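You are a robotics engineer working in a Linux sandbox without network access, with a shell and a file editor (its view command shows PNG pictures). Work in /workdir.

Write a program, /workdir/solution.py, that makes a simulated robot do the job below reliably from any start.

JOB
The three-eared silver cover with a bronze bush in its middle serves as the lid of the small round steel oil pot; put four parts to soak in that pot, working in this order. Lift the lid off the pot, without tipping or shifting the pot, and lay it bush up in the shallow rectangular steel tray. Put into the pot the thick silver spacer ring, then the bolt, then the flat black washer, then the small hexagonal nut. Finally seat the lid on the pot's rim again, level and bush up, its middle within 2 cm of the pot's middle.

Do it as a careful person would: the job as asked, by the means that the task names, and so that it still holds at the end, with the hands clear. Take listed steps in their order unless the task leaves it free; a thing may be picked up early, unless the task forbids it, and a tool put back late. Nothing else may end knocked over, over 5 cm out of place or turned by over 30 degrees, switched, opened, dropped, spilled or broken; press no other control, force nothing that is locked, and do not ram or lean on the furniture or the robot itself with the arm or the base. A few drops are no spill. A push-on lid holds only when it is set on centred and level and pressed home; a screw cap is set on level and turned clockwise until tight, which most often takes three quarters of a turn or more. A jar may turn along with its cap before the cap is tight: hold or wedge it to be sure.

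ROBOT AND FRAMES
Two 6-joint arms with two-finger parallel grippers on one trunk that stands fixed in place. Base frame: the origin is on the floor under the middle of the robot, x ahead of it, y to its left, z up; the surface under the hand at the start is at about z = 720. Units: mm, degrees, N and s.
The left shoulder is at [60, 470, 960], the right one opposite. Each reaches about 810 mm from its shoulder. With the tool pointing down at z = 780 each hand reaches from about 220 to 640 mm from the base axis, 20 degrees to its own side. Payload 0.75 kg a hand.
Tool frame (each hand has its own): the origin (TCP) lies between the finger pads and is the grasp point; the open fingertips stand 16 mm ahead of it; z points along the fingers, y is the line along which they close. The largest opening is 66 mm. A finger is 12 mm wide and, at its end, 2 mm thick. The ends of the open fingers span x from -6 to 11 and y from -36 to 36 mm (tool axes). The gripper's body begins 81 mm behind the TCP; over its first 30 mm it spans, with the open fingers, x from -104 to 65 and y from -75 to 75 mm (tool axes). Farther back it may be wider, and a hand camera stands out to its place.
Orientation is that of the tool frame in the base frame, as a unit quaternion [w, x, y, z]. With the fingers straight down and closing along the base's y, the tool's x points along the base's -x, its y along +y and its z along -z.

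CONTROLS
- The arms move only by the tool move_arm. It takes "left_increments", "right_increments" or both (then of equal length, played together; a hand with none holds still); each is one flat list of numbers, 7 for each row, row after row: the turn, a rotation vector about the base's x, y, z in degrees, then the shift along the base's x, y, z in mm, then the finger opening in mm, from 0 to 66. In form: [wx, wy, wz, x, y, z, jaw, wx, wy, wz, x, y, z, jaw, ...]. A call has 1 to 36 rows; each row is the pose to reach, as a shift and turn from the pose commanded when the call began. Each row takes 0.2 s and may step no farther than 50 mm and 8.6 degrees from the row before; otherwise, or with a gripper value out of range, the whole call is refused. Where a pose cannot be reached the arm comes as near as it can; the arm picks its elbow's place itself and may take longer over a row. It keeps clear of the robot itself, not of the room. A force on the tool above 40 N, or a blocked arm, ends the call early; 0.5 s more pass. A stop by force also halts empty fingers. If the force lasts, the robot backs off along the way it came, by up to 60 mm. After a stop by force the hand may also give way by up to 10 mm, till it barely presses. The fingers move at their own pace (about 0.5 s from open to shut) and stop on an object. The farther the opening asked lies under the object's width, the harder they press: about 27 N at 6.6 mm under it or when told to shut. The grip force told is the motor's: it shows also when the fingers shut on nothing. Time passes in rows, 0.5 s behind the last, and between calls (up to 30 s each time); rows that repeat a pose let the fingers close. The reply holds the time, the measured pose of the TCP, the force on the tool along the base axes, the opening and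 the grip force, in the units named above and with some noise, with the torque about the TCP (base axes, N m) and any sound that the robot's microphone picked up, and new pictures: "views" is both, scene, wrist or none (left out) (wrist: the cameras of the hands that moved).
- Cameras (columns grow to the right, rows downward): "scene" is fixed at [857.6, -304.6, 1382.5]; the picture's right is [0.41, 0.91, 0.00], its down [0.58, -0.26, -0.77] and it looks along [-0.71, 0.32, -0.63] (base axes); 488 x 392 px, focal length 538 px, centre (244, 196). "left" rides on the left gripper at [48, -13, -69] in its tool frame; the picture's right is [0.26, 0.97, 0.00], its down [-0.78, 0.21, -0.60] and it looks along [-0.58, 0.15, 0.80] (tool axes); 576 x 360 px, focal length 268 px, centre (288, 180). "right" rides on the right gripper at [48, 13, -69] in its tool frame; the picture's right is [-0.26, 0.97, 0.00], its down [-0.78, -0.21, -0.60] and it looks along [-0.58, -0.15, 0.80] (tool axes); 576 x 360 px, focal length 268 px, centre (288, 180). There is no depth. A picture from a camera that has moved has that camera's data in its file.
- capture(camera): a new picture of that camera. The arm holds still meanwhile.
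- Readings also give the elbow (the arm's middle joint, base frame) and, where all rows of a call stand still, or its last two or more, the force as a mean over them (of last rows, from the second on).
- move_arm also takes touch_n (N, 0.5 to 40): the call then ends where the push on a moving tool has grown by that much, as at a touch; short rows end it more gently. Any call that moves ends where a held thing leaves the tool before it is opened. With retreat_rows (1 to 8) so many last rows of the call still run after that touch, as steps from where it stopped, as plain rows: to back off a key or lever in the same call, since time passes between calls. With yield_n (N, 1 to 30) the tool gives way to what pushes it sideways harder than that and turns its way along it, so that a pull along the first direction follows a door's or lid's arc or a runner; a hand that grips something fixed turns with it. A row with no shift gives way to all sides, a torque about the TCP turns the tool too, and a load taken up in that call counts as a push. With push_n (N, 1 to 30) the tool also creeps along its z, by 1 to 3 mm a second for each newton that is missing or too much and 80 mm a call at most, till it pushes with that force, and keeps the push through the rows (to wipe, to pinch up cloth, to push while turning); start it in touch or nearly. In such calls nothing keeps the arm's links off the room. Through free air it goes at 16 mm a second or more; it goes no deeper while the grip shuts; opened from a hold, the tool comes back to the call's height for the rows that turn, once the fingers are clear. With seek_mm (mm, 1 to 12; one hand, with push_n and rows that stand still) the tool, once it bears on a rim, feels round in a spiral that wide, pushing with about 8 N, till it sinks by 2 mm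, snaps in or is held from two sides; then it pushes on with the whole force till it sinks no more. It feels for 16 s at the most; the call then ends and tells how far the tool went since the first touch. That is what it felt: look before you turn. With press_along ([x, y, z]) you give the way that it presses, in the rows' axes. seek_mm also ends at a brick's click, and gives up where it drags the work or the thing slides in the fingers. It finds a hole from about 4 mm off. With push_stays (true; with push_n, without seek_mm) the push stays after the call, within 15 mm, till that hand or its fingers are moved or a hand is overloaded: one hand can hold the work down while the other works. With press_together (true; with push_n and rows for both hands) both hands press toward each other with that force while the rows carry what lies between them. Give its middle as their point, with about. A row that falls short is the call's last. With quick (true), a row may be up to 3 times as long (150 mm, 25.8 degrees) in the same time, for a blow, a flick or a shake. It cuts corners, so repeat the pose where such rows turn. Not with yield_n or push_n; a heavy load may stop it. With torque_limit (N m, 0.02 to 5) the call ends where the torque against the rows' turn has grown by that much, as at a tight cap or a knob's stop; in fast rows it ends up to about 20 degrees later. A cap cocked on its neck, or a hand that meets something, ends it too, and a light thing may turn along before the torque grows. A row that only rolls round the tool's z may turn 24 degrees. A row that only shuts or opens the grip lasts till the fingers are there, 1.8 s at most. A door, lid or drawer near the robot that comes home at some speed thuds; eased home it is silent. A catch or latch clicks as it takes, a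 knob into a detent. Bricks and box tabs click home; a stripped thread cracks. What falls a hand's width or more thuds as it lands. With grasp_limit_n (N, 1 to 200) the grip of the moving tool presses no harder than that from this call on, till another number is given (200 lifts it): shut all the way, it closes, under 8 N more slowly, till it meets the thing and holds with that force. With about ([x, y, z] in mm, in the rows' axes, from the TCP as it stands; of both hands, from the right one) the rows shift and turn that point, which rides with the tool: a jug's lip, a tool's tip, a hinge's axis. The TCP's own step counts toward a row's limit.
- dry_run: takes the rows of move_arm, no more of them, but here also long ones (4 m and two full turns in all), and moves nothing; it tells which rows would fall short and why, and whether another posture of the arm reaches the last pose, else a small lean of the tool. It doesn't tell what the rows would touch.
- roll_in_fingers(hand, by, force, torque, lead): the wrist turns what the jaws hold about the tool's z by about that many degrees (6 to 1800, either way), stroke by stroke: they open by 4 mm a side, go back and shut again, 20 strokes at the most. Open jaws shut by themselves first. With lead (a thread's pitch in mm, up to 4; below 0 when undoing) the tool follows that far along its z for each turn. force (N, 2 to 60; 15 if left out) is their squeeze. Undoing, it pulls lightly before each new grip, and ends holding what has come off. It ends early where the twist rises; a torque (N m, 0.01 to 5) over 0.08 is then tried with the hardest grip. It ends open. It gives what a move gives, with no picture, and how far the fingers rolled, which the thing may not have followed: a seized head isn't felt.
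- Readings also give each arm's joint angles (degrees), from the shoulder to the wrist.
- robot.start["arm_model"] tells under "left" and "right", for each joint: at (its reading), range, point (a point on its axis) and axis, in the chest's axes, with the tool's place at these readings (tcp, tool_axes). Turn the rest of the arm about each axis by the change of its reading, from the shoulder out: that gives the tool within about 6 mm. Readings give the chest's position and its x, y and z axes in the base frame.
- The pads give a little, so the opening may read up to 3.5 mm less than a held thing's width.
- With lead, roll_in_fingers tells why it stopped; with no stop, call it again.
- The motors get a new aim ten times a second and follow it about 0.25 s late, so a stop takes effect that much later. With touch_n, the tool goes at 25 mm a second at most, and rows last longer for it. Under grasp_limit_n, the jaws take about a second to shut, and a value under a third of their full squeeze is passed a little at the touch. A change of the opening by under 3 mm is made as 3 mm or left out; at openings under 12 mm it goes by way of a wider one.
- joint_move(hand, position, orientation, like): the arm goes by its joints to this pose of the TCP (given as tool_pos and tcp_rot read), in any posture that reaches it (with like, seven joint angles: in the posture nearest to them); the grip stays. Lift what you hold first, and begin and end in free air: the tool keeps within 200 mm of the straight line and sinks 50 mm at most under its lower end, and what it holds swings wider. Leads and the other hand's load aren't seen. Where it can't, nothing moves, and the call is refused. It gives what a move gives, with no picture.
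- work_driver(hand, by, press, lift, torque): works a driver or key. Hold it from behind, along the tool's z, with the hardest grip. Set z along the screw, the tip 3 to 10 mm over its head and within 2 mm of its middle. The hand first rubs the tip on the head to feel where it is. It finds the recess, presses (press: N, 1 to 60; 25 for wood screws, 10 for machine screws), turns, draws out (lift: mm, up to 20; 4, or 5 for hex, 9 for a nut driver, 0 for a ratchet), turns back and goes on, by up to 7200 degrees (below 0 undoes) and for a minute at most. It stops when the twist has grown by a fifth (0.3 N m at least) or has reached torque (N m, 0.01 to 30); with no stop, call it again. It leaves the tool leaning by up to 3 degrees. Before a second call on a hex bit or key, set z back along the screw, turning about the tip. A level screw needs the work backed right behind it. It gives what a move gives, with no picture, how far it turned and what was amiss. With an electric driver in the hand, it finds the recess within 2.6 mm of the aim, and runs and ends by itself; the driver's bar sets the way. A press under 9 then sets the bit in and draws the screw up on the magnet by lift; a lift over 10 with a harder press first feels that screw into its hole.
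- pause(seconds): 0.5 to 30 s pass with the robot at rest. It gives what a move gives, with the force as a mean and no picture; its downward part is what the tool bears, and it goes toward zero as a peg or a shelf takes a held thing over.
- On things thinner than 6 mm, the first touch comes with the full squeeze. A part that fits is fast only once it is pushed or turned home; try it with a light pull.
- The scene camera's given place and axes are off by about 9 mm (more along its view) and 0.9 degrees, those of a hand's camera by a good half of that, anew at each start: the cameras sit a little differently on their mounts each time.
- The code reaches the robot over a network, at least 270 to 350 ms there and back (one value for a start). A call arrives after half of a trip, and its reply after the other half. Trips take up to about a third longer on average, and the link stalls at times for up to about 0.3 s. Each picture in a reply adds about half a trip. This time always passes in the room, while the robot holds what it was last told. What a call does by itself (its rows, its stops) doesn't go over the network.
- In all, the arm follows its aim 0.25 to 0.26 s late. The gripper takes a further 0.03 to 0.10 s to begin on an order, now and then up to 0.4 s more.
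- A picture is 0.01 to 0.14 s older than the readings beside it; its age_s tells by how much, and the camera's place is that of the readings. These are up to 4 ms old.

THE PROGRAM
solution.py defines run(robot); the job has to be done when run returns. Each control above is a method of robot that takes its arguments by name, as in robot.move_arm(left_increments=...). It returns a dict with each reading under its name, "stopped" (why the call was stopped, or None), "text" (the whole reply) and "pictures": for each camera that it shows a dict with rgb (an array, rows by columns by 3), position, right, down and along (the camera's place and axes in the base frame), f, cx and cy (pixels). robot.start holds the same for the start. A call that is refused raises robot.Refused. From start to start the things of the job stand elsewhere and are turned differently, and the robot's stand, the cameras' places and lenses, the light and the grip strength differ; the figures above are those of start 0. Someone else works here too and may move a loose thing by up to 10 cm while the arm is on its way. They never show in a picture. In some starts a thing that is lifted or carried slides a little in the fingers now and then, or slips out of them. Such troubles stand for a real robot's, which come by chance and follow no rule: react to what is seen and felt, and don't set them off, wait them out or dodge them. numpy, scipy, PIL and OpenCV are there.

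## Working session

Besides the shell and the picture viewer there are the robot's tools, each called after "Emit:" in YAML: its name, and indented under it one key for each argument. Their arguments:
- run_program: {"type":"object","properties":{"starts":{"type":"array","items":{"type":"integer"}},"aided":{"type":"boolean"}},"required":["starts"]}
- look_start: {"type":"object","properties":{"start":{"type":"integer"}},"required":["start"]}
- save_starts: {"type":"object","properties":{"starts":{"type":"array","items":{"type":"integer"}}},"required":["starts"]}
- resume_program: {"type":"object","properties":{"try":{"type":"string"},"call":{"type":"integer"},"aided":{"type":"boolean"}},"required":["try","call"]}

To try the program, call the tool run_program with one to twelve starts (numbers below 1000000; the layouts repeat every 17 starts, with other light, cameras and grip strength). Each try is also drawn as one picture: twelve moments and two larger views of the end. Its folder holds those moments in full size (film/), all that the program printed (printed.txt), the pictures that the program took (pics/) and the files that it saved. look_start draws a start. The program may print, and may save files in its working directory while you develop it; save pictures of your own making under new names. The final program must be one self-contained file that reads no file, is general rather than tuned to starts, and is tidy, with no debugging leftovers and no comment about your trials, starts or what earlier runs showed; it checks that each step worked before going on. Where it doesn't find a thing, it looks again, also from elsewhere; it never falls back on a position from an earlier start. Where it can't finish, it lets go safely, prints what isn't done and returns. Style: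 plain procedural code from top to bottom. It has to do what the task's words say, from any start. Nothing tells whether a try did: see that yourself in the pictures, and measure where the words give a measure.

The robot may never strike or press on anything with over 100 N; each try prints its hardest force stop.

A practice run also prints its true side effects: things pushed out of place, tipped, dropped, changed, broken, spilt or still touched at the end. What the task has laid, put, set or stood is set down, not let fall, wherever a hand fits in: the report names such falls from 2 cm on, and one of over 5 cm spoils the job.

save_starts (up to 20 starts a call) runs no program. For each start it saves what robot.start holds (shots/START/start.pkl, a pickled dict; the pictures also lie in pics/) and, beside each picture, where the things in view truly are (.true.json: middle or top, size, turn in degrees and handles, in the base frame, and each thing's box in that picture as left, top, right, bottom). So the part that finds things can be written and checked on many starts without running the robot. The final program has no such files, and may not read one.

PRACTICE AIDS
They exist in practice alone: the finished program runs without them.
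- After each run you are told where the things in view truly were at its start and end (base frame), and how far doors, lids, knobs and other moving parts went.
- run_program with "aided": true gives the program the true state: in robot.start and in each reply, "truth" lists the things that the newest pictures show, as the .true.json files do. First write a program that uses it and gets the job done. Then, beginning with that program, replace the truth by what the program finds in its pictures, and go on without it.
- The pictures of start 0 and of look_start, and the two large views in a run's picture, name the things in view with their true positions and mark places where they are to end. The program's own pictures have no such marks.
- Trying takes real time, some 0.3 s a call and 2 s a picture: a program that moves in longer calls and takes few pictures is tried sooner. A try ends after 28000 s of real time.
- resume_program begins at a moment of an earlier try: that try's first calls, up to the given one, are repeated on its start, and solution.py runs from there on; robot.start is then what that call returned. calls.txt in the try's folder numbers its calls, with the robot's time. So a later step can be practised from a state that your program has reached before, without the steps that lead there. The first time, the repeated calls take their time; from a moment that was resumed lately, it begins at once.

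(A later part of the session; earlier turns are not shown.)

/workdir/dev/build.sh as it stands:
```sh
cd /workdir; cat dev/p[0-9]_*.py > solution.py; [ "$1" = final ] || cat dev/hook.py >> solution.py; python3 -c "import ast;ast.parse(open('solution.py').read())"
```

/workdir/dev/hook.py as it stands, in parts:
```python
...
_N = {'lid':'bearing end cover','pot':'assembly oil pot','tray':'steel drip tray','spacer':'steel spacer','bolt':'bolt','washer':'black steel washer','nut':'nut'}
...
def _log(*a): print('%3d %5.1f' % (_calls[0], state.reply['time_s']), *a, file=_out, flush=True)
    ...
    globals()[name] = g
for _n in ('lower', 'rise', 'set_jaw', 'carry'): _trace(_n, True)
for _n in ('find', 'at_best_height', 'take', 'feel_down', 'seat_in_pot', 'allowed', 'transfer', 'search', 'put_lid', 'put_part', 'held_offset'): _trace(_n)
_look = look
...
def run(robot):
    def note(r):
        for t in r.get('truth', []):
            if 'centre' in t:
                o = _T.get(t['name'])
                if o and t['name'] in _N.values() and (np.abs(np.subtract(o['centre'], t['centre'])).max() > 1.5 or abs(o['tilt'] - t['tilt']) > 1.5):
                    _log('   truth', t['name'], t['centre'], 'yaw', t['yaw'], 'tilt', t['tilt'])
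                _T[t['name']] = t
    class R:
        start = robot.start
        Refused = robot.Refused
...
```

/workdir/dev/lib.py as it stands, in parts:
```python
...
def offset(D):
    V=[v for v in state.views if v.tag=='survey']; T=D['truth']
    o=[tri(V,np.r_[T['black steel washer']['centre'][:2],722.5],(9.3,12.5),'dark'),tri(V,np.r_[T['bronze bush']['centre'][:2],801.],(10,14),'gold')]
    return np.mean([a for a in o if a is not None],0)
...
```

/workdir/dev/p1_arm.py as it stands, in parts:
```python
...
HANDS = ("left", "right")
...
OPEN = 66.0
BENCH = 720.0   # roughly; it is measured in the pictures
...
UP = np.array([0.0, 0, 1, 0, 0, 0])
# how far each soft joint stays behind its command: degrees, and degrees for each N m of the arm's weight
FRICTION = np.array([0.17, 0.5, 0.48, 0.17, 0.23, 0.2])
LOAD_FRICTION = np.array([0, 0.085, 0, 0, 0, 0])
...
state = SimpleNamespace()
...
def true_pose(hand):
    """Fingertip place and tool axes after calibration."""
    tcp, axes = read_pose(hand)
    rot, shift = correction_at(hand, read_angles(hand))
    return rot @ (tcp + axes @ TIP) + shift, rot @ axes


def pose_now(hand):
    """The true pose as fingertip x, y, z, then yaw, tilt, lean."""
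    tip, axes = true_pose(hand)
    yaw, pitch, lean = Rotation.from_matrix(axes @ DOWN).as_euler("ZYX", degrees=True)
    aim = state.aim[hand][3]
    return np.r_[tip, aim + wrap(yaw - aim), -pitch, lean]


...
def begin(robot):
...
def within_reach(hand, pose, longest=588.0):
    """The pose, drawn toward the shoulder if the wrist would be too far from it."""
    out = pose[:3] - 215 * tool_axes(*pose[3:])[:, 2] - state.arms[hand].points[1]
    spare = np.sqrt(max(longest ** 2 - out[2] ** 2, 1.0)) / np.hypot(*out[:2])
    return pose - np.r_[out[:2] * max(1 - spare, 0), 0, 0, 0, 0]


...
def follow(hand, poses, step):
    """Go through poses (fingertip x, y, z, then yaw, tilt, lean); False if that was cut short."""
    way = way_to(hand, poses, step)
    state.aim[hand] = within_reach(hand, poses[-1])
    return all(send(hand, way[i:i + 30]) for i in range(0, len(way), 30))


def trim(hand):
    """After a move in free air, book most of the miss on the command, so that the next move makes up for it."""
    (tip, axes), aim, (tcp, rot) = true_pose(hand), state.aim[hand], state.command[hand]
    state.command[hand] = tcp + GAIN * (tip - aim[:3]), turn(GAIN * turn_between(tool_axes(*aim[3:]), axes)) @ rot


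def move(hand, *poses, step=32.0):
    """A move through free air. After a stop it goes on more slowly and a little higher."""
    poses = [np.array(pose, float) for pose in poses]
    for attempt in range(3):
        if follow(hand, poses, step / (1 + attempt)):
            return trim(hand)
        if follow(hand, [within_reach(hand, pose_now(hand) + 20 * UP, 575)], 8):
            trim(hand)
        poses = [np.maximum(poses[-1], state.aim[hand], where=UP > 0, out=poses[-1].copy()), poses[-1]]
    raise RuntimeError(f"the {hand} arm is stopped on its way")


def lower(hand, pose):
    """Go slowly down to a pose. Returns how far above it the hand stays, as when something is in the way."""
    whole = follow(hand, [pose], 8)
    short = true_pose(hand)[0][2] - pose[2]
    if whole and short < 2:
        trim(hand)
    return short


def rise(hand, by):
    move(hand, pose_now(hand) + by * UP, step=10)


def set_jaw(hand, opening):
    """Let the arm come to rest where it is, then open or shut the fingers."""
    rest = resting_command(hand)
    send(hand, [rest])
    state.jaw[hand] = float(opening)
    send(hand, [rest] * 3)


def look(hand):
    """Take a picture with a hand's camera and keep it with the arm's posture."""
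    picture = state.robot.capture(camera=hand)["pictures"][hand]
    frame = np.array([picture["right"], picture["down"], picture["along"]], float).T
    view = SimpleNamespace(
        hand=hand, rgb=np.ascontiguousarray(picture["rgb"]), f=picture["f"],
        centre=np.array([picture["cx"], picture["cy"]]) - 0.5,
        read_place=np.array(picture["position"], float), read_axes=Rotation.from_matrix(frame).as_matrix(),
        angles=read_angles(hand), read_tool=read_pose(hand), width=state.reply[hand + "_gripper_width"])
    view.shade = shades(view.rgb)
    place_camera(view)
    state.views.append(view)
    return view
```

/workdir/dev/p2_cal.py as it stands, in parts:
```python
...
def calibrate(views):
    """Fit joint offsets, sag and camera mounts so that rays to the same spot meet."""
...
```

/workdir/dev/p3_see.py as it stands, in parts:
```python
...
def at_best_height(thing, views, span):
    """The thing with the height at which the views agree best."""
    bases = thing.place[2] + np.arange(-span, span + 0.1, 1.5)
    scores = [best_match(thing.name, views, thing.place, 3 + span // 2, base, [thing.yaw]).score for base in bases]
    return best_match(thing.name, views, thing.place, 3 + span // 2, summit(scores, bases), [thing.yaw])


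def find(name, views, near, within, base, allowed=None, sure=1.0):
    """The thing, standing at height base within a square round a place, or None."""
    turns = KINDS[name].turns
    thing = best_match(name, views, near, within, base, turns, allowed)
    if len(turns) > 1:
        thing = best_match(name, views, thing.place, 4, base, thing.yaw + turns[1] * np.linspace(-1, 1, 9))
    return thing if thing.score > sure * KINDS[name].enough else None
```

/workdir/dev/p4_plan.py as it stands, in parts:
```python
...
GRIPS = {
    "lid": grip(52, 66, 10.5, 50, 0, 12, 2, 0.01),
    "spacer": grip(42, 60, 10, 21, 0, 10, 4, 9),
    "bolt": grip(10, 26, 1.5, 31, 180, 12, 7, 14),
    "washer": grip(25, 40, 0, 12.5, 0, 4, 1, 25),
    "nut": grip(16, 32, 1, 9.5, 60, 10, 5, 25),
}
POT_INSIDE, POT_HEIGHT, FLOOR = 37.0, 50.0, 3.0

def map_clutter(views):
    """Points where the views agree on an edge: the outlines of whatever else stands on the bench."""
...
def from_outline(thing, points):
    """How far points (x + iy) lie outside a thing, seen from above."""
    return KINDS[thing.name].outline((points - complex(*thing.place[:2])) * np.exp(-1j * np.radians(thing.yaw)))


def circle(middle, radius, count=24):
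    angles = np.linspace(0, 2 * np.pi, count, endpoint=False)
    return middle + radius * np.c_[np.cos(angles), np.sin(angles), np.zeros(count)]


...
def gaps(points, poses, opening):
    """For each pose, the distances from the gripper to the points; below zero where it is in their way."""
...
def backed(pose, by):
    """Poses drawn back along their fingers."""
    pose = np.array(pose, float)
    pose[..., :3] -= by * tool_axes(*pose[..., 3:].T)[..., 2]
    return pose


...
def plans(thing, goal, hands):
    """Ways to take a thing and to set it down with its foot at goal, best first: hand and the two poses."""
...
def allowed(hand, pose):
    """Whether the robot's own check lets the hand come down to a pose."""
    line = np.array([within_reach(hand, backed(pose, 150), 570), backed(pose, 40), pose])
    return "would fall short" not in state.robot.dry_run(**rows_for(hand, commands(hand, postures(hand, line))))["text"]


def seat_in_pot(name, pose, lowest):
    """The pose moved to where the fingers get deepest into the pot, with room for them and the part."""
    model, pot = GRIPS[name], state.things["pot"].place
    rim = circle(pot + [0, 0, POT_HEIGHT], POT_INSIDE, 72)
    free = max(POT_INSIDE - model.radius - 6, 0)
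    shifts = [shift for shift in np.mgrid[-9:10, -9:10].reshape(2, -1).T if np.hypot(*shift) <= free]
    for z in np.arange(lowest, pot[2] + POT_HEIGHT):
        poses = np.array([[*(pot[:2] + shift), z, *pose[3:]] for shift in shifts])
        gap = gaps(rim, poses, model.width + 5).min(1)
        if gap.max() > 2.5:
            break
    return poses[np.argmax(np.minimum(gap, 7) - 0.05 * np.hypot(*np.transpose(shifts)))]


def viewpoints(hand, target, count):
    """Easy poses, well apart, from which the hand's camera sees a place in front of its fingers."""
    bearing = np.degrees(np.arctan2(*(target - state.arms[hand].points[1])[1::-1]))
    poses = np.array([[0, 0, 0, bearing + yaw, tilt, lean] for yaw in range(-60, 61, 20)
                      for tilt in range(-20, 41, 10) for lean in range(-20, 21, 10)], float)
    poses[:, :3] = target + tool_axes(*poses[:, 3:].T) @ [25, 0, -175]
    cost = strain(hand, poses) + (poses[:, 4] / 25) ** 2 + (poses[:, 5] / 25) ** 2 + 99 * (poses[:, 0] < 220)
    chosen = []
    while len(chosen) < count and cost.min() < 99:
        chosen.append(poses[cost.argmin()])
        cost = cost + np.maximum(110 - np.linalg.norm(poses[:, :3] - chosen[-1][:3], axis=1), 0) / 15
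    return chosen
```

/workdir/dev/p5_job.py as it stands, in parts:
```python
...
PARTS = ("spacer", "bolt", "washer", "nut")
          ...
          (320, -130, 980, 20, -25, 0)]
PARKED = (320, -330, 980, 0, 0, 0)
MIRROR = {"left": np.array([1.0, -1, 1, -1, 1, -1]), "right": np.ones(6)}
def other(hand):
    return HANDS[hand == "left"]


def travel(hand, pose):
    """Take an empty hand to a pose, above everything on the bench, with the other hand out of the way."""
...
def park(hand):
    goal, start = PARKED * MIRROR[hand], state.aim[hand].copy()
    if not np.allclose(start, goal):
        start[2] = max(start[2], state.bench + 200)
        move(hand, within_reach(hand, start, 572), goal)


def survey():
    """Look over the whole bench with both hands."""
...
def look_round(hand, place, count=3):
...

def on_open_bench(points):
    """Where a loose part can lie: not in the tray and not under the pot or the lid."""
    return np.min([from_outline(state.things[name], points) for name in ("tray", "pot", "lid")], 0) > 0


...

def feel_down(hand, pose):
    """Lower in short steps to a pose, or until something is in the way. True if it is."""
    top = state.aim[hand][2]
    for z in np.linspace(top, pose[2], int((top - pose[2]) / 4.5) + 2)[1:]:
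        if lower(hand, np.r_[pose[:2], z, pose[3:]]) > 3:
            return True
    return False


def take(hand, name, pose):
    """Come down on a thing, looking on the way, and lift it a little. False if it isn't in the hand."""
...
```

```bash
cd /workdir
python3 - <<'EOF'
s=open('dev/p1_arm.py').read()
s=s.replace('> DEAD','> 0.12').replace('GAIN * ','0.7 * ').replace("[0.17, 0.5, 0.48, 0.17, 0.23, 0.2]","[0.1, 0.5, 0.36, 0.12, 0.17, 0.13]")
a=s.index('def move(hand');b=s.index('def lower(hand')
s=s[:a]+'''def width(hand):
    return state.reply[hand + "_gripper_width"]


def move(hand, *poses, step=32.0):
    """A move through free air. It ends where a load slips out; after another stop it goes on more slowly."""
    goal = np.array(poses[-1], float)
    for attempt in range(3):
        if follow(hand, np.array(poses, float), step / (1 + attempt)):
            trim(hand)
            return
        if follow(hand, [within_reach(hand, pose_now(hand) + 20 * UP, 575)], 8):
            trim(hand)
        if width(hand) < 3:
            return
        poses = [goal + max(state.aim[hand][2] - goal[2], 0) * UP, goal]
    raise RuntimeError(f"the {hand} arm is stopped on its way")


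'''+s[b:]
s=s.replace('width=state.reply[hand + "_gripper_width"])','width=width(hand))')
s=s.replace('''def rise(hand, by):''','''def feel_down(hand, pose):
    """Lower in short steps to a pose, or until something is in the way. True if it is."""
    top = true_pose(hand)[0][2]
    for z in np.linspace(top, pose[2], max(int((top - pose[2]) / 4.5), 0) + 2)[1:]:
        if lower(hand, np.r_[pose[:2], z, pose[3:]]) > 3.5:
            return True
    return False


def rise(hand, by):''')
open('dev/p1_arm.py','w').write(s)

s=open('dev/p4_plan.py').read()
s=s.replace("37.0, 50.0, 3.0","37.0, 50.0, 4.0")
a=s.index('def seat_in_pot');b=s.index('def viewpoints')
s=s[:a]+'''def seat_in_pot(name, pose, offset):
    """The pose moved to where the fingers get deepest into the pot, with room for them and for the part,
    whose foot lies at offset from the fingertips."""
    model, pot = GRIPS[name], state.things["pot"].place
    rim = circle(pot + [0, 0, POT_HEIGHT], POT_INSIDE, 72)
    shifts = np.mgrid[-9:10, -9:10].reshape(2, -1).T
    shifts = shifts[np.hypot(*shifts.T) <= np.clip(POT_INSIDE - model.radius - 7, 0, 9)]
    for z in np.arange(pot[2] + FLOOR - offset[2], pot[2] + POT_HEIGHT):
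        poses = np.array([[*(pot[:2] + shift - offset[:2]), z, *pose[3:]] for shift in shifts])
        gap = gaps(rim, poses, model.width + 3).min(1)
        if gap.max() > 2:
            break
    return poses[np.argmax(np.minimum(gap, 7) - 0.05 * np.hypot(*shifts.T))]


'''+s[b:]
open('dev/p4_plan.py','w').write(s)

s=open('dev/p5_job.py').read()
a=s.index('def on_open_bench')
s=s[:a]+'''def watch(hand, place):
    """A picture of a place from the side, by the hand that is out of the way."""
    pose = PARKED * MIRROR[hand]
    out = place - pose[:3]
    pose[3] = np.degrees(np.arctan2(out[1], out[0]))
    pose[4] = np.degrees(np.arctan2(np.hypot(*out[:2]), -out[2])) - 35
    move(hand, pose)
    return look(hand)


def clear_of(*names):
    """A test for points (x + iy) that lie outside these things."""
    return lambda points: np.min([from_outline(state.things[name], points) for name in names], 0) > 0


def spot(name, views, near, within):
    """A thing as the views show it within a square round a place, wherever it can stand; or None."""
    if name == "lid":
        found = [find(name, views, near, within, state.bench + base) for base in (POT_HEIGHT, FLOOR)]
        lid = max(filter(None, found), key=lambda thing: thing.score, default=None)
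        return lid and at_best_height(lid, views, 12)
    if name in PARTS:
        return (find(name, views, near, within, state.bench, clear_of("tray", "pot", "lid"))
                or find(name, views, near, within, state.bench + FLOOR, clear_of("pot", "lid")))
    return find(name, views, near, within, state.bench)


def search(name, near):
    """Look for a thing again: round a place, then all over the bench."""
    views = look_round(HANDS[int(near[1] < 0)], near)
    thing = spot(name, views, near, 130) or spot(name, survey(), MIDDLE, 450)
    if not thing:
        raise RuntimeError(f"the {name} is nowhere to be seen")
    note(thing)


def note(thing):
    """Keep where a thing is. A lid that lies high up also tells where the pot is."""
    state.things[thing.name] = thing
    if thing.name == "lid" and not state.opened:
        state.things["pot"] = SimpleNamespace(name="pot", place=np.r_[thing.place[:2], state.bench], yaw=0.0)


def take_stock():
    """Calibrate arms and cameras on the bench itself, then find the job's things and the clutter."""
    views = survey()
    calibrate(views)
    calibrate(views)
    for name in ("lid", "tray", *PARTS):
        thing = spot(name, views, MIDDLE, 450)
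        if not thing:
            views = survey()
            thing = spot(name, views, MIDDLE, 450)
        if not thing:
            raise RuntimeError(f"the {name} is nowhere to be seen")
        if name == "lid":
            state.bench = thing.place[2] - POT_HEIGHT
        note(thing)
    state.clutter = map_clutter(views)


def holds(hand, name):
    return -5.5 < width(hand) - GRIPS[name].width < 3.5


def take(hand, name, pose):
    """Come down on a thing, looking on the way, and lift it a little. Returns the pose of the grip, or None."""
    model, pose = GRIPS[name], pose.copy()
    pose[2] += 4.5 * abs(np.sin(np.radians(pose[4]))) + model.width / 2 * abs(np.sin(np.radians(pose[5])))
    state.jaw[hand] = model.opening
    travel(hand, backed(pose, 85))
    for gap in (55, 22):
        move(hand, backed(pose, gap), step=10)
        known = state.things[name]
        seen = find(name, [look(hand)], known.place, 30, known.place[2], sure=0.75)
        if not seen:
            return None
        turned = (seen.yaw - known.yaw + model.period / 2) % model.period - model.period / 2 if model.period else 0
        if name == "nut" and abs(turned) > 12:      # from close by, its facets can pass for its sides
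            seen.yaw, turned = known.yaw, 0
        note(seen)
        if np.linalg.norm(seen.place - known.place) > 10 or abs(turned) > 12:
            return None
        pose += np.r_[seen.place - known.place, turned, 0, 0]
    if lower(hand, pose + 2 * UP) > 5:
        return None
    if name not in ("lid", "spacer"):
        feel_down(hand, pose - (8 if name == "washer" else 0) * UP)
    set_jaw(hand, 0)
    pose = pose_now(hand)
    if holds(hand, name):
        rise(hand, 15)
    return pose if holds(hand, name) else None


def pick_up(name, goal):
    """Take a thing so that it can go to goal. Returns the hand, the pose of the grip and the pose at the goal."""
    for _ in range(5):
        for hand, take_pose, put_pose in plans(state.things[name], goal, HANDS)[:30]:
            if allowed(hand, take_pose) and allowed(hand, put_pose):
                break
        else:
            raise RuntimeError(f"the {name} is out of reach")
        gripped = take(hand, name, take_pose)
        if gripped is not None:
            return hand, gripped, put_pose
        let_go(hand, GRIPS[name].opening)
        search(name, state.things[name].place)
    raise RuntimeError(f"the {name} can't be gripped")


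def let_go(hand, opening):
    set_jaw(hand, opening)
    rise(hand, 50)


def carry(hand, name, pose, hang, clear=22):
    """Bring a thing, whose foot hangs below the fingertips, over a pose: clear of all that stands under its way."""
    start, end = state.aim[hand].copy(), pose.copy()
    under = cdist(state.clutter[:, :2], np.linspace(start[:2], end[:2], 30)).min(1) < GRIPS[name].radius + 20
    start[2] = end[2] = np.max(state.clutter[under, 2], initial=state.bench + POT_HEIGHT) + clear + hang
    if holds(hand, name):
        move(hand, start, end, step=22)


def offset_in_hand(view, name, hang):
    """Where the held thing's foot lies from the fingertips."""
    tip = true_pose(view.hand)[0]
    seen = find(name, [view], tip, 14, tip[2] - hang, sure=0.6)
    return seen.place - tip if seen else np.array([0, 0, -hang])


def set_down(hand, name, pose):
    """Lower a thing until it rests. True if it does so at about the height of the pose."""
    touched = lower(hand, pose + 7 * UP) > 4 or feel_down(hand, pose - 13 * UP)
    return touched and holds(hand, name) and true_pose(hand)[0][2] - pose[2] < 10


def put_back(hand, name, gripped):
    """Lay a thing down where it was taken. Returns where it is now, also if it has slipped out."""
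    if holds(hand, name):
        rise(hand, 15)
        carry(hand, name, gripped, gripped[2] - state.things[name].place[2])
    if holds(hand, name):
        set_down(hand, name, gripped)
    place = np.r_[true_pose(hand)[0][:2], state.bench]
    let_go(hand, GRIPS[name].opening)
    return place


def lay_lid(onto, height, slack):
    """Lay the lid on the middle of the tray or of the pot, level and within slack of that middle."""
    for _ in range(5):
        goal = state.things[onto].place + [0, 0, height]
        hand, gripped, pose = pick_up("lid", goal)
        state.opened = True
        hang = gripped[2] - state.things["lid"].place[2]
        carry(hand, "lid", pose, hang, 50 if onto == "pot" else 22)
        laid = False
        if holds(hand, "lid"):
            seen = find(onto, [watch(other(hand), goal)], goal, 30, state.bench, sure=0.6)
            if seen and np.linalg.norm((seen.place - goal)[:2]) < slack:
                pose[:3] = goal - offset_in_hand(look(hand), "lid", hang)
                laid = set_down(hand, "lid", pose)
        if laid:
            let_go(hand, OPEN)
            search("lid", goal)
            miss = state.things["lid"].place - goal
            if np.hypot(*miss[:2]) < slack and abs(miss[2]) < 4:
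                return
        else:
            search("lid", put_back(hand, "lid", gripped))
            search(onto, goal)
    raise RuntimeError(f"the lid doesn't come to rest on the {onto}")


def lower_into_pot(hand, name, pose, hang):
    """From above the pot, lower a part as far into it as it goes. True if it is well below the rim."""
    view, pot = look(hand), state.things["pot"].place
    seen = find("pot", [view], pot, 25, state.bench, sure=0.6)
    if not seen:
        return False
    note(seen)
    pose, rim = seat_in_pot(name, pose, offset_in_hand(view, name, hang)), state.bench + POT_HEIGHT
    if lower(hand, np.r_[pose[:2], rim + hang + 3, pose[3:]]) < 5:
        feel_down(hand, pose)
    return holds(hand, name) and true_pose(hand)[0][2] - hang < rim - 6


def soak(name):
    """Put a part into the pot."""
    for _ in range(5):
        pot = state.things["pot"].place
        hand, gripped, pose = pick_up(name, pot + [0, 0, 20])
        hang = gripped[2] - state.things[name].place[2]
        carry(hand, name, pose, hang)
        if holds(hand, name) and lower_into_pot(hand, name, pose, hang):
            let_go(hand, GRIPS[name].width + 4)
            look_round(hand, pot + [0, 0, 20], 2)
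            del state.things[name]
            return
        place = put_back(hand, name, gripped)
        search("pot", pot)
        search(name, place)
    raise RuntimeError(f"the {name} doesn't go into the pot")


def run(robot):
    begin(robot)
    state.bench, state.things, state.opened = BENCH, {}, False
    take_stock()
    lay_lid("tray", FLOOR, 20)
    for name in PARTS:
        soak(name)
    lay_lid("pot", POT_HEIGHT, 7)
    for hand in HANDS:
        park(hand)
'''
s=s.replace('''PARKED = (320''','''MIDDLE = np.array([440.0, 0.0])     # of the bench within reach
PARKED = (320''')
s=s.replace('''    if not np.allclose(start, goal):''','''    if not np.allclose(start[:3], goal[:3]):''')
open('dev/p5_job.py','w').write(s)
s=open('dev/hook.py').read()
s=s.replace("'transfer', 'search', 'put_lid', 'put_part', 'held_offset'","'search', 'soak', 'lay_lid', 'offset_in_hand', 'put_back', 'lower_into_pot'")
s=s.replace("('lower', 'rise', 'set_jaw', 'carry')","('feel_down', 'rise', 'set_jaw', 'carry')").replace("'take', 'feel_down',","'take',")
s=s.replace('''                if o and t['name'] in _N.values() and (np.abs(np.subtract(o['centre'], t['centre'])).max() > 1.5 or abs(o['tilt'] - t['tilt']) > 1.5):
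                    _log('   truth', t['name'], t['centre'], 'yaw', t['yaw'], 'tilt', t['tilt'])
''','''                if o and t['name'] in _N.values() and (np.abs(np.subtract(o['centre'], t['centre'])).max() > 1.5 or abs(o['tilt'] - t['tilt']) > 1.5):
                    d = min(np.linalg.norm(np.subtract(r.get(h + '_tool_pos', state.reply[h + '_tool_pos']), o['centre'])) for h in HANDS)
                    held = min(np.linalg.norm(np.subtract(r.get(h + '_tool_pos', state.reply[h + '_tool_pos']), t['centre'])) for h in HANDS) < 45
                    _log('   truth' if held else '   MOVED', t['name'], t['centre'], 'yaw', t['yaw'], 'tilt', t['tilt'], '' if held else 'from %s, hand %.0f away' % (o['centre'], d))
''')
open('dev/hook.py','w').write(s)
EOF
bash dev/build.sh
cat > dev/brief.sh <<'EOF'
# brief.sh RUN : the notable lines of each trace
for d in $(ls -d /workdir/runs/$1_start* | sort -t t -k3 -n); do echo "== $(basename $d)"; grep -E "MOVED|STOP|SOUND|DRY|-> None *$|put_back|False" $d/trace.txt | grep -vE " (soak|lay_lid|search|feel_down) " | cut -c1-${2:-190}; tail -n 2 $d/printed.txt 2>/dev/null; done
EOF
```

```text
(no output)
```

Emit:
run_program:
  starts: [0,1,2,3]
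  aided: true

```text
start 0: the program ran to its end; ended at 625 s after 234 calls; force stops 0; side effects: none; picture: runs/012_start0/film.png
truly, at the start (base frame, mm): bearing end cover middle [400.0, -40.0, 780.0], turned -90.0 degrees; steel drip tray top [313.0, 227.0, 723.0], turned 7.0 degrees; steel spacer middle [325.0, -94.0, 728.0], turned 87.0 degrees; assembly oil pot middle [400.0, -40.0, 745.0], turned -90.0 degrees; bolt middle [327.0, -323.0, 729.0], turned -76.0 degrees; black steel washer middle [262.0, -214.0, 721.0], turned 49.0 degrees; nut middle [289.0, 69.0, 724.0], turned -73.0 degrees; bronze bush middle [400.0, -40.0, 791.0], slid to 0.0 (shut 0.0, open 11.0); black clamp lever middle [530.0, 29.0, 794.0], turned to 0.0 degrees (shut 0.0, open 90.0); gauge power key middle [578.0, -330.0, 855.0], slid to -0.0 (shut 0.0, open 2.0); red air valve middle [546.0, 170.0, 794.0], turned to 90.0 degrees (shut 0.0, open 90.0); steel drip tray middle [313.0, 227.0, 732.0], turned 7.0 degrees; gauge lifting lever middle [595.0, -374.0, 858.0], turned to -0.0 degrees (shut 0.0, open 60.0); gauge plunger middle [590.0, -330.0, 801.0], slid to -0.0 (shut 0.0, open 37.0); taper roller bearing middle [510.0, 280.0, 735.0], turned 0.0 degrees; bearing outer ring middle [605.0, 278.0, 732.0], turned -90.0 degrees
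truly, at the end (base frame, mm): bearing end cover middle [410.0, -47.0, 780.0], turned -92.0 degrees; steel drip tray top [313.0, 227.0, 723.0], turned 7.0 degrees; steel spacer middle [325.0, -94.0, 728.0], turned 87.0 degrees; assembly oil pot middle [400.0, -40.0, 745.0], turned -90.0 degrees; bolt middle [327.0, -323.0, 729.0], turned -76.0 degrees; black steel washer middle [262.0, -214.0, 721.0], turned 49.0 degrees; nut middle [289.0, 69.0, 724.0], turned -73.0 degrees; taper roller bearing middle [510.0, 280.0, 735.0], turned 0.0 degrees; steel drip tray middle [313.0, 227.0, 732.0], turned 7.0 degrees; red air valve middle [546.0, 170.0, 794.0], turned to 90.0 degrees (shut 0.0, open 90.0); blue parts tray middle [560.0, 400.0, 729.0], turned -90.0 degrees; gauge power key middle [578.0, -330.0, 855.0], slid to -0.0 (shut 0.0, open 2.0); gauge lifting lever middle [595.0, -374.0, 858.0], turned to -0.0 degrees (shut 0.0, open 60.0); black clamp lever middle [530.0, 29.0, 794.0], turned to 0.0 degrees (shut 0.0, open 90.0); gauge plunger middle [590.0, -330.0, 801.0], slid to -0.0 (shut 0.0, open 37.0); bronze bush middle [410.0, -47.0, 791.0], slid to 0.0 (shut 0.0, open 11.0)
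truly, parts that move: bronze bush slides from 0 (shut) to 11 (open) mm: 0 at the start, 0 to 0 on the way, 0 at the end; black clamp lever turns from 0 (shut) to 90 (open) degrees: 0 at the start, 0 to 0 on the way, 0 at the end; gauge power key slides from 0 (shut) to 2 (open) mm: -0 at the start, -0 to -0 on the way, -0 at the end; red air valve turns from 0 (shut) to 90 (open) degrees: 90 at the start, 90 to 90 on the way, 90 at the end; gauge lifting lever turns from 0 (shut) to 60 (open) degrees: -0 at the start, -0 to -0 on the way, -0 at the end; gauge plunger slides from 0 (shut) to 37 (open) mm: -0 at the start, -0 to -0 on the way, -0 at the end; bolts drawer slides from 0 (shut) to 360 (open) mm: 0 at the start, 0 to 0 on the way, 0 at the end; plugs drawer slides from 0 (shut) to 360 (open) mm: 0 at the start, 0 to 0 on the way, 0 at the end
Traceback (most recent call last):
  File "solution.py", line 1084, in run
    _run(R())
    ~~~~^^^^^
  File "solution.py", line 1019, in run
    lay_lid("tray", FLOOR, 20)
    ~~~~~~~^^^^^^^^^^^^^^^^^^^
  File "solution.py", line 1045, in g
    r = f(*a, **k)
  File "solution.py", line 981, in lay_lid
    raise RuntimeError(f"the lid doesn't come to rest on the {onto}")
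RuntimeError: the lid doesn't come to rest on the tray

start 1: the program ran to its end; ended at 502 s after 286 calls; force stops 0; side effects: none; picture: runs/012_start1/film.png
truly, at the start (base frame, mm): bearing end cover middle [402.0, 0.0, 780.0], turned -90.0 degrees; steel drip tray top [328.0, 231.0, 723.0], turned -79.0 degrees; steel spacer middle [365.0, -167.0, 728.0], turned -29.0 degrees; assembly oil pot middle [402.0, 0.0, 745.0], turned -90.0 degrees; bolt middle [472.0, -226.0, 729.0], turned 64.0 degrees; black steel washer middle [251.0, -107.0, 721.0], turned 11.0 degrees; nut middle [270.0, -3.0, 724.0], turned 90.0 degrees; bronze bush middle [402.0, 0.0, 791.0], slid to 0.0 (shut 0.0, open 11.0); steel drip tray middle [328.0, 231.0, 732.0], turned -79.0 degrees; red air valve middle [596.0, 120.0, 794.0], turned to 90.0 degrees (shut 0.0, open 90.0); black clamp lever middle [580.0, -21.0, 794.0], turned to 0.0 degrees (shut 0.0, open 90.0); taper roller bearing middle [512.0, 320.0, 735.0], turned 0.0 degrees; taper roller bearing middle [512.0, 400.0, 735.0], turned -30.0 degrees
truly, at the end (base frame, mm): bearing end cover middle [328.0, 228.0, 734.0], turned -90.0 degrees; steel drip tray top [328.0, 231.0, 723.0], turned -79.0 degrees; steel spacer middle [402.0, -2.0, 732.0], turned -23.0 degrees; assembly oil pot middle [402.0, -2.0, 745.0], turned -91.0 degrees; bolt middle [403.0, -4.0, 747.0], turned 70.0 degrees; black steel washer middle [426.0, 3.0, 735.0], turned 64.0 degrees; nut middle [395.0, 1.0, 748.0], turned 70.0 degrees; bronze bush middle [328.0, 228.0, 745.0], slid to 0.0 (shut 0.0, open 11.0); steel drip tray middle [328.0, 231.0, 732.0], turned -79.0 degrees; black clamp lever middle [580.0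, -21.0, 794.0], turned to 0.0 degrees (shut 0.0, open 90.0); red air valve middle [596.0, 120.0, 794.0], turned to 90.0 degrees (shut 0.0, open 90.0); blue parts tray middle [562.0, 440.0, 729.0], turned -90.0 degrees; bearing outer ring middle [607.0, 318.0, 732.0], turned -90.0 degrees
truly, parts that move: bronze bush slides from 0 (shut) to 11 (open) mm: 0 at the start, 0 to 0 on the way, 0 at the end; red air valve turns from 0 (shut) to 90 (open) degrees: 90 at the start, 90 to 90 on the way, 90 at the end; black clamp lever turns from 0 (shut) to 90 (open) degrees: 0 at the start, 0 to 0 on the way, 0 at the end; gauge power key slides from 0 (shut) to 2 (open) mm: -0 at the start, -0 to -0 on the way, -0 at the end; bolts drawer slides from 0 (shut) to 360 (open) mm: 0 at the start, 0 to 0 on the way, 0 at the end; gauge lifting lever turns from 0 (shut) to 60 (open) degrees: -0 at the start, -0 to -0 on the way, -0 at the end; gauge plunger slides from 0 (shut) to 37 (open) mm: -0 at the start, -0 to -0 on the way, -0 at the end; plugs drawer slides from 0 (shut) to 360 (open) mm: 0 at the start, 0 to 0 on the way, 0 at the end
Traceback (most recent call last):
  File "solution.py", line 1084, in run
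    _run(R())
    ~~~~^^^^^
  File "solution.py", line 1022, in run
    lay_lid("pot", POT_HEIGHT, 7)
    ~~~~~~~^^^^^^^^^^^^^^^^^^^^^^
  File "solution.py", line 1045, in g
    r = f(*a, **k)
  File "solution.py", line 962, in lay_lid
    hand, gripped, pose = pick_up("lid", goal)
                          ~~~~~~~^^^^^^^^^^^^^
  File "solution.py", line 910, in pick_up
    raise RuntimeError(f"the {name} is out of reach")
RuntimeError: the lid is out of reach

start 2: the program ran to its end; ended at 375 s after 149 calls; force stops 0; side effects: none; picture: runs/012_start2/film.png
truly, at the start (base frame, mm): bearing end cover middle [347.0, 0.0, 780.0], turned -90.0 degrees; steel drip tray top [287.0, 180.0, 723.0], turned -90.0 degrees; steel spacer middle [464.0, -62.0, 728.0], turned 50.0 degrees; assembly oil pot middle [347.0, 0.0, 745.0], turned -90.0 degrees; bolt middle [394.0, -272.0, 729.0], turned -15.0 degrees; black steel washer middle [261.0, 1.0, 721.0], turned -18.0 degrees; nut middle [303.0, -68.0, 724.0], turned -39.0 degrees; bronze bush middle [347.0, 0.0, 791.0], slid to 0.0 (shut 0.0, open 11.0); steel drip tray middle [287.0, 180.0, 732.0], turned -90.0 degrees; red air valve middle [546.0, 120.0, 794.0], turned to 90.0 degrees (shut 0.0, open 90.0); black clamp lever middle [530.0, -21.0, 794.0], turned to 0.0 degrees (shut 0.0, open 90.0); taper roller bearing middle [457.0, 320.0, 735.0], turned 0.0 degrees; gauge power key middle [578.0, -380.0, 855.0], slid to -0.0 (shut 0.0, open 2.0); bearing outer ring middle [552.0, 318.0, 732.0], turned -90.0 degrees; taper roller bearing middle [457.0, 400.0, 735.0], turned -30.0 degrees; gauge plunger middle [590.0, -380.0, 801.0], slid to -0.0 (shut 0.0, open 37.0)
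truly, at the end (base frame, mm): bearing end cover middle [288.0, 179.0, 734.0], turned -90.0 degrees; steel drip tray top [287.0, 180.0, 723.0], turned -90.0 degrees; assembly oil pot middle [350.0, 6.0, 745.0], turned -88.0 degrees; bolt middle [394.0, -272.0, 729.0], turned -15.0 degrees; black steel washer middle [261.0, 1.0, 721.0], turned -18.0 degrees; nut middle [303.0, -68.0, 724.0], turned -39.0 degrees; bronze bush middle [288.0, 179.0, 745.0], slid to 0.0 (shut 0.0, open 11.0); steel drip tray middle [287.0, 180.0, 732.0], turned -90.0 degrees; red air valve middle [546.0, 120.0, 794.0], turned to 90.0 degrees (shut 0.0, open 90.0); gauge power key middle [578.0, -380.0, 855.0], slid to -0.0 (shut 0.0, open 2.0); black clamp lever middle [530.0, -21.0, 794.0], turned to 0.0 degrees (shut 0.0, open 90.0); gauge lifting lever middle [595.0, -424.0, 858.0], turned to -0.0 degrees (shut 0.0, open 60.0); gauge plunger middle [590.0, -380.0, 801.0], slid to -0.0 (shut 0.0, open 37.0); taper roller bearing middle [457.0, 320.0, 735.0], turned 0.0 degrees; bearing outer ring middle [552.0, 318.0, 732.0], turned -90.0 degrees; taper roller bearing middle [457.0, 400.0, 735.0], turned -30.0 degrees
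truly, parts that move: bronze bush slides from 0 (shut) to 11 (open) mm: 0 at the start, 0 to 0 on the way, 0 at the end; red air valve turns from 0 (shut) to 90 (open) degrees: 90 at the start, 90 to 90 on the way, 90 at the end; black clamp lever turns from 0 (shut) to 90 (open) degrees: 0 at the start, 0 to 0 on the way, 0 at the end; gauge power key slides from 0 (shut) to 2 (open) mm: -0 at the start, -0 to -0 on the way, -0 at the end; gauge plunger slides from 0 (shut) to 37 (open) mm: -0 at the start, -0 to -0 on the way, -0 at the end; gauge lifting lever turns from 0 (shut) to 60 (open) degrees: -0 at the start, -0 to -0 on the way, -0 at the end; bolts drawer slides from 0 (shut) to 360 (open) mm: 0 at the start, 0 to 0 on the way, 0 at the end; plugs drawer slides from 0 (shut) to 360 (open) mm: 0 at the start, 0 to 0 on the way, 0 at the end
Traceback (most recent call last):
  File "solution.py", line 1084, in run
    _run(R())
    ~~~~^^^^^
  File "solution.py", line 1021, in run
    soak(name)
    ~~~~^^^^^^
  File "solution.py", line 1045, in g
    r = f(*a, **k)
  File "solution.py", line 1011, in soak
    search(name, place)
    ~~~~~~^^^^^^^^^^^^^
  File "solution.py", line 1045, in g
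    r = f(*a, **k)
  File "solution.py", line 840, in search
    raise RuntimeError(f"the {name} is nowhere to be seen")
RuntimeError: the spacer is nowhere to be seen

start 3: the program ran to its end; ended at 453 s after 249 calls; force stops 0; side effects: none; picture: runs/012_start3/film.png
truly, at the start (base frame, mm): bearing end cover middle [400.0, -36.0, 780.0], turned -90.0 degrees; steel drip tray top [318.0, 213.0, 723.0], turned -111.0 degrees; steel spacer middle [402.0, -171.0, 728.0], turned 169.0 degrees; assembly oil pot middle [400.0, -36.0, 745.0], turned -90.0 degrees; bolt middle [398.0, -274.0, 729.0], turned -95.0 degrees; black steel washer middle [322.0, -136.0, 721.0], turned -79.0 degrees; nut middle [282.0, 3.0, 724.0], turned 22.0 degrees; bronze bush middle [400.0, -36.0, 791.0], slid to 0.0 (shut 0.0, open 11.0); gauge power key middle [578.0, -380.0, 855.0], slid to -0.0 (shut 0.0, open 2.0); gauge lifting lever middle [595.0, -424.0, 858.0], turned to -0.0 degrees (shut 0.0, open 60.0); black clamp lever middle [530.0, -21.0, 794.0], turned to 0.0 degrees (shut 0.0, open 90.0); red air valve middle [546.0, 120.0, 794.0], turned to 90.0 degrees (shut 0.0, open 90.0); gauge plunger middle [590.0, -380.0, 801.0], slid to -0.0 (shut 0.0, open 37.0); steel drip tray middle [318.0, 213.0, 732.0], turned -111.0 degrees; taper roller bearing middle [510.0, 284.0, 735.0], turned 0.0 degrees; taper roller bearing middle [510.0, 364.0, 735.0], turned -30.0 degrees
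truly, at the end (base frame, mm): bearing end cover middle [318.0, 214.0, 734.0], turned -94.0 degrees; steel drip tray top [318.0, 213.0, 723.0], turned -111.0 degrees; steel spacer middle [397.0, -35.0, 732.0], turned -142.0 degrees; assembly oil pot middle [398.0, -34.0, 745.0], turned -89.0 degrees; bolt middle [405.0, -32.0, 747.0], turned -88.0 degrees; black steel washer middle [399.0, -36.0, 747.0], turned -74.0 degrees; nut middle [394.0, -20.0, 750.0], turned 60.0 degrees; bronze bush middle [318.0, 214.0, 745.0], slid to 0.0 (shut 0.0, open 11.0); black clamp lever middle [530.0, -21.0, 794.0], turned to 0.0 degrees (shut 0.0, open 90.0); steel drip tray middle [318.0, 213.0, 732.0], turned -111.0 degrees; red air valve middle [546.0, 120.0, 794.0], turned to 90.0 degrees (shut 0.0, open 90.0); taper roller bearing middle [510.0, 364.0, 735.0], turned -30.0 degrees; taper roller bearing middle [510.0, 284.0, 735.0], turned 0.0 degrees; taper roller bearing middle [510.0, 444.0, 735.0], turned -60.0 degrees; blue parts tray middle [560.0, 404.0, 729.0], turned -90.0 degrees; bearing outer ring middle [605.0, 362.0, 732.0], turned -90.0 degrees
truly, parts that move: bronze bush slides from 0 (shut) to 11 (open) mm: 0 at the start, 0 to 0 on the way, 0 at the end; gauge power key slides from 0 (shut) to 2 (open) mm: -0 at the start, -0 to -0 on the way, -0 at the end; gauge lifting lever turns from 0 (shut) to 60 (open) degrees: -0 at the start, -0 to -0 on the way, -0 at the end; black clamp lever turns from 0 (shut) to 90 (open) degrees: 0 at the start, 0 to 0 on the way, 0 at the end; red air valve turns from 0 (shut) to 90 (open) degrees: 90 at the start, 90 to 90 on the way, 90 at the end; gauge plunger slides from 0 (shut) to 37 (open) mm: -0 at the start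, -0 to -0 on the way, -0 at the end; bolts drawer slides from 0 (shut) to 360 (open) mm: 0 at the start, 0 to 0 on the way, 0 at the end; plugs drawer slides from 0 (shut) to 360 (open) mm: 0 at the start, 0 to 0 on the way, 0 at the end
Traceback (most recent call last):
  File "solution.py", line 1084, in run
    _run(R())
    ~~~~^^^^^
  File "solution.py", line 1022, in run
    lay_lid("pot", POT_HEIGHT, 7)
    ~~~~~~~^^^^^^^^^^^^^^^^^^^^^^
  File "solution.py", line 1045, in g
    r = f(*a, **k)
  File "solution.py", line 962, in lay_lid
    hand, gripped, pose = pick_up("lid", goal)
                          ~~~~~~~^^^^^^^^^^^^^
  File "solution.py", line 910, in pick_up
    raise RuntimeError(f"the {name} is out of reach")
RuntimeError: the lid is out of reach
```

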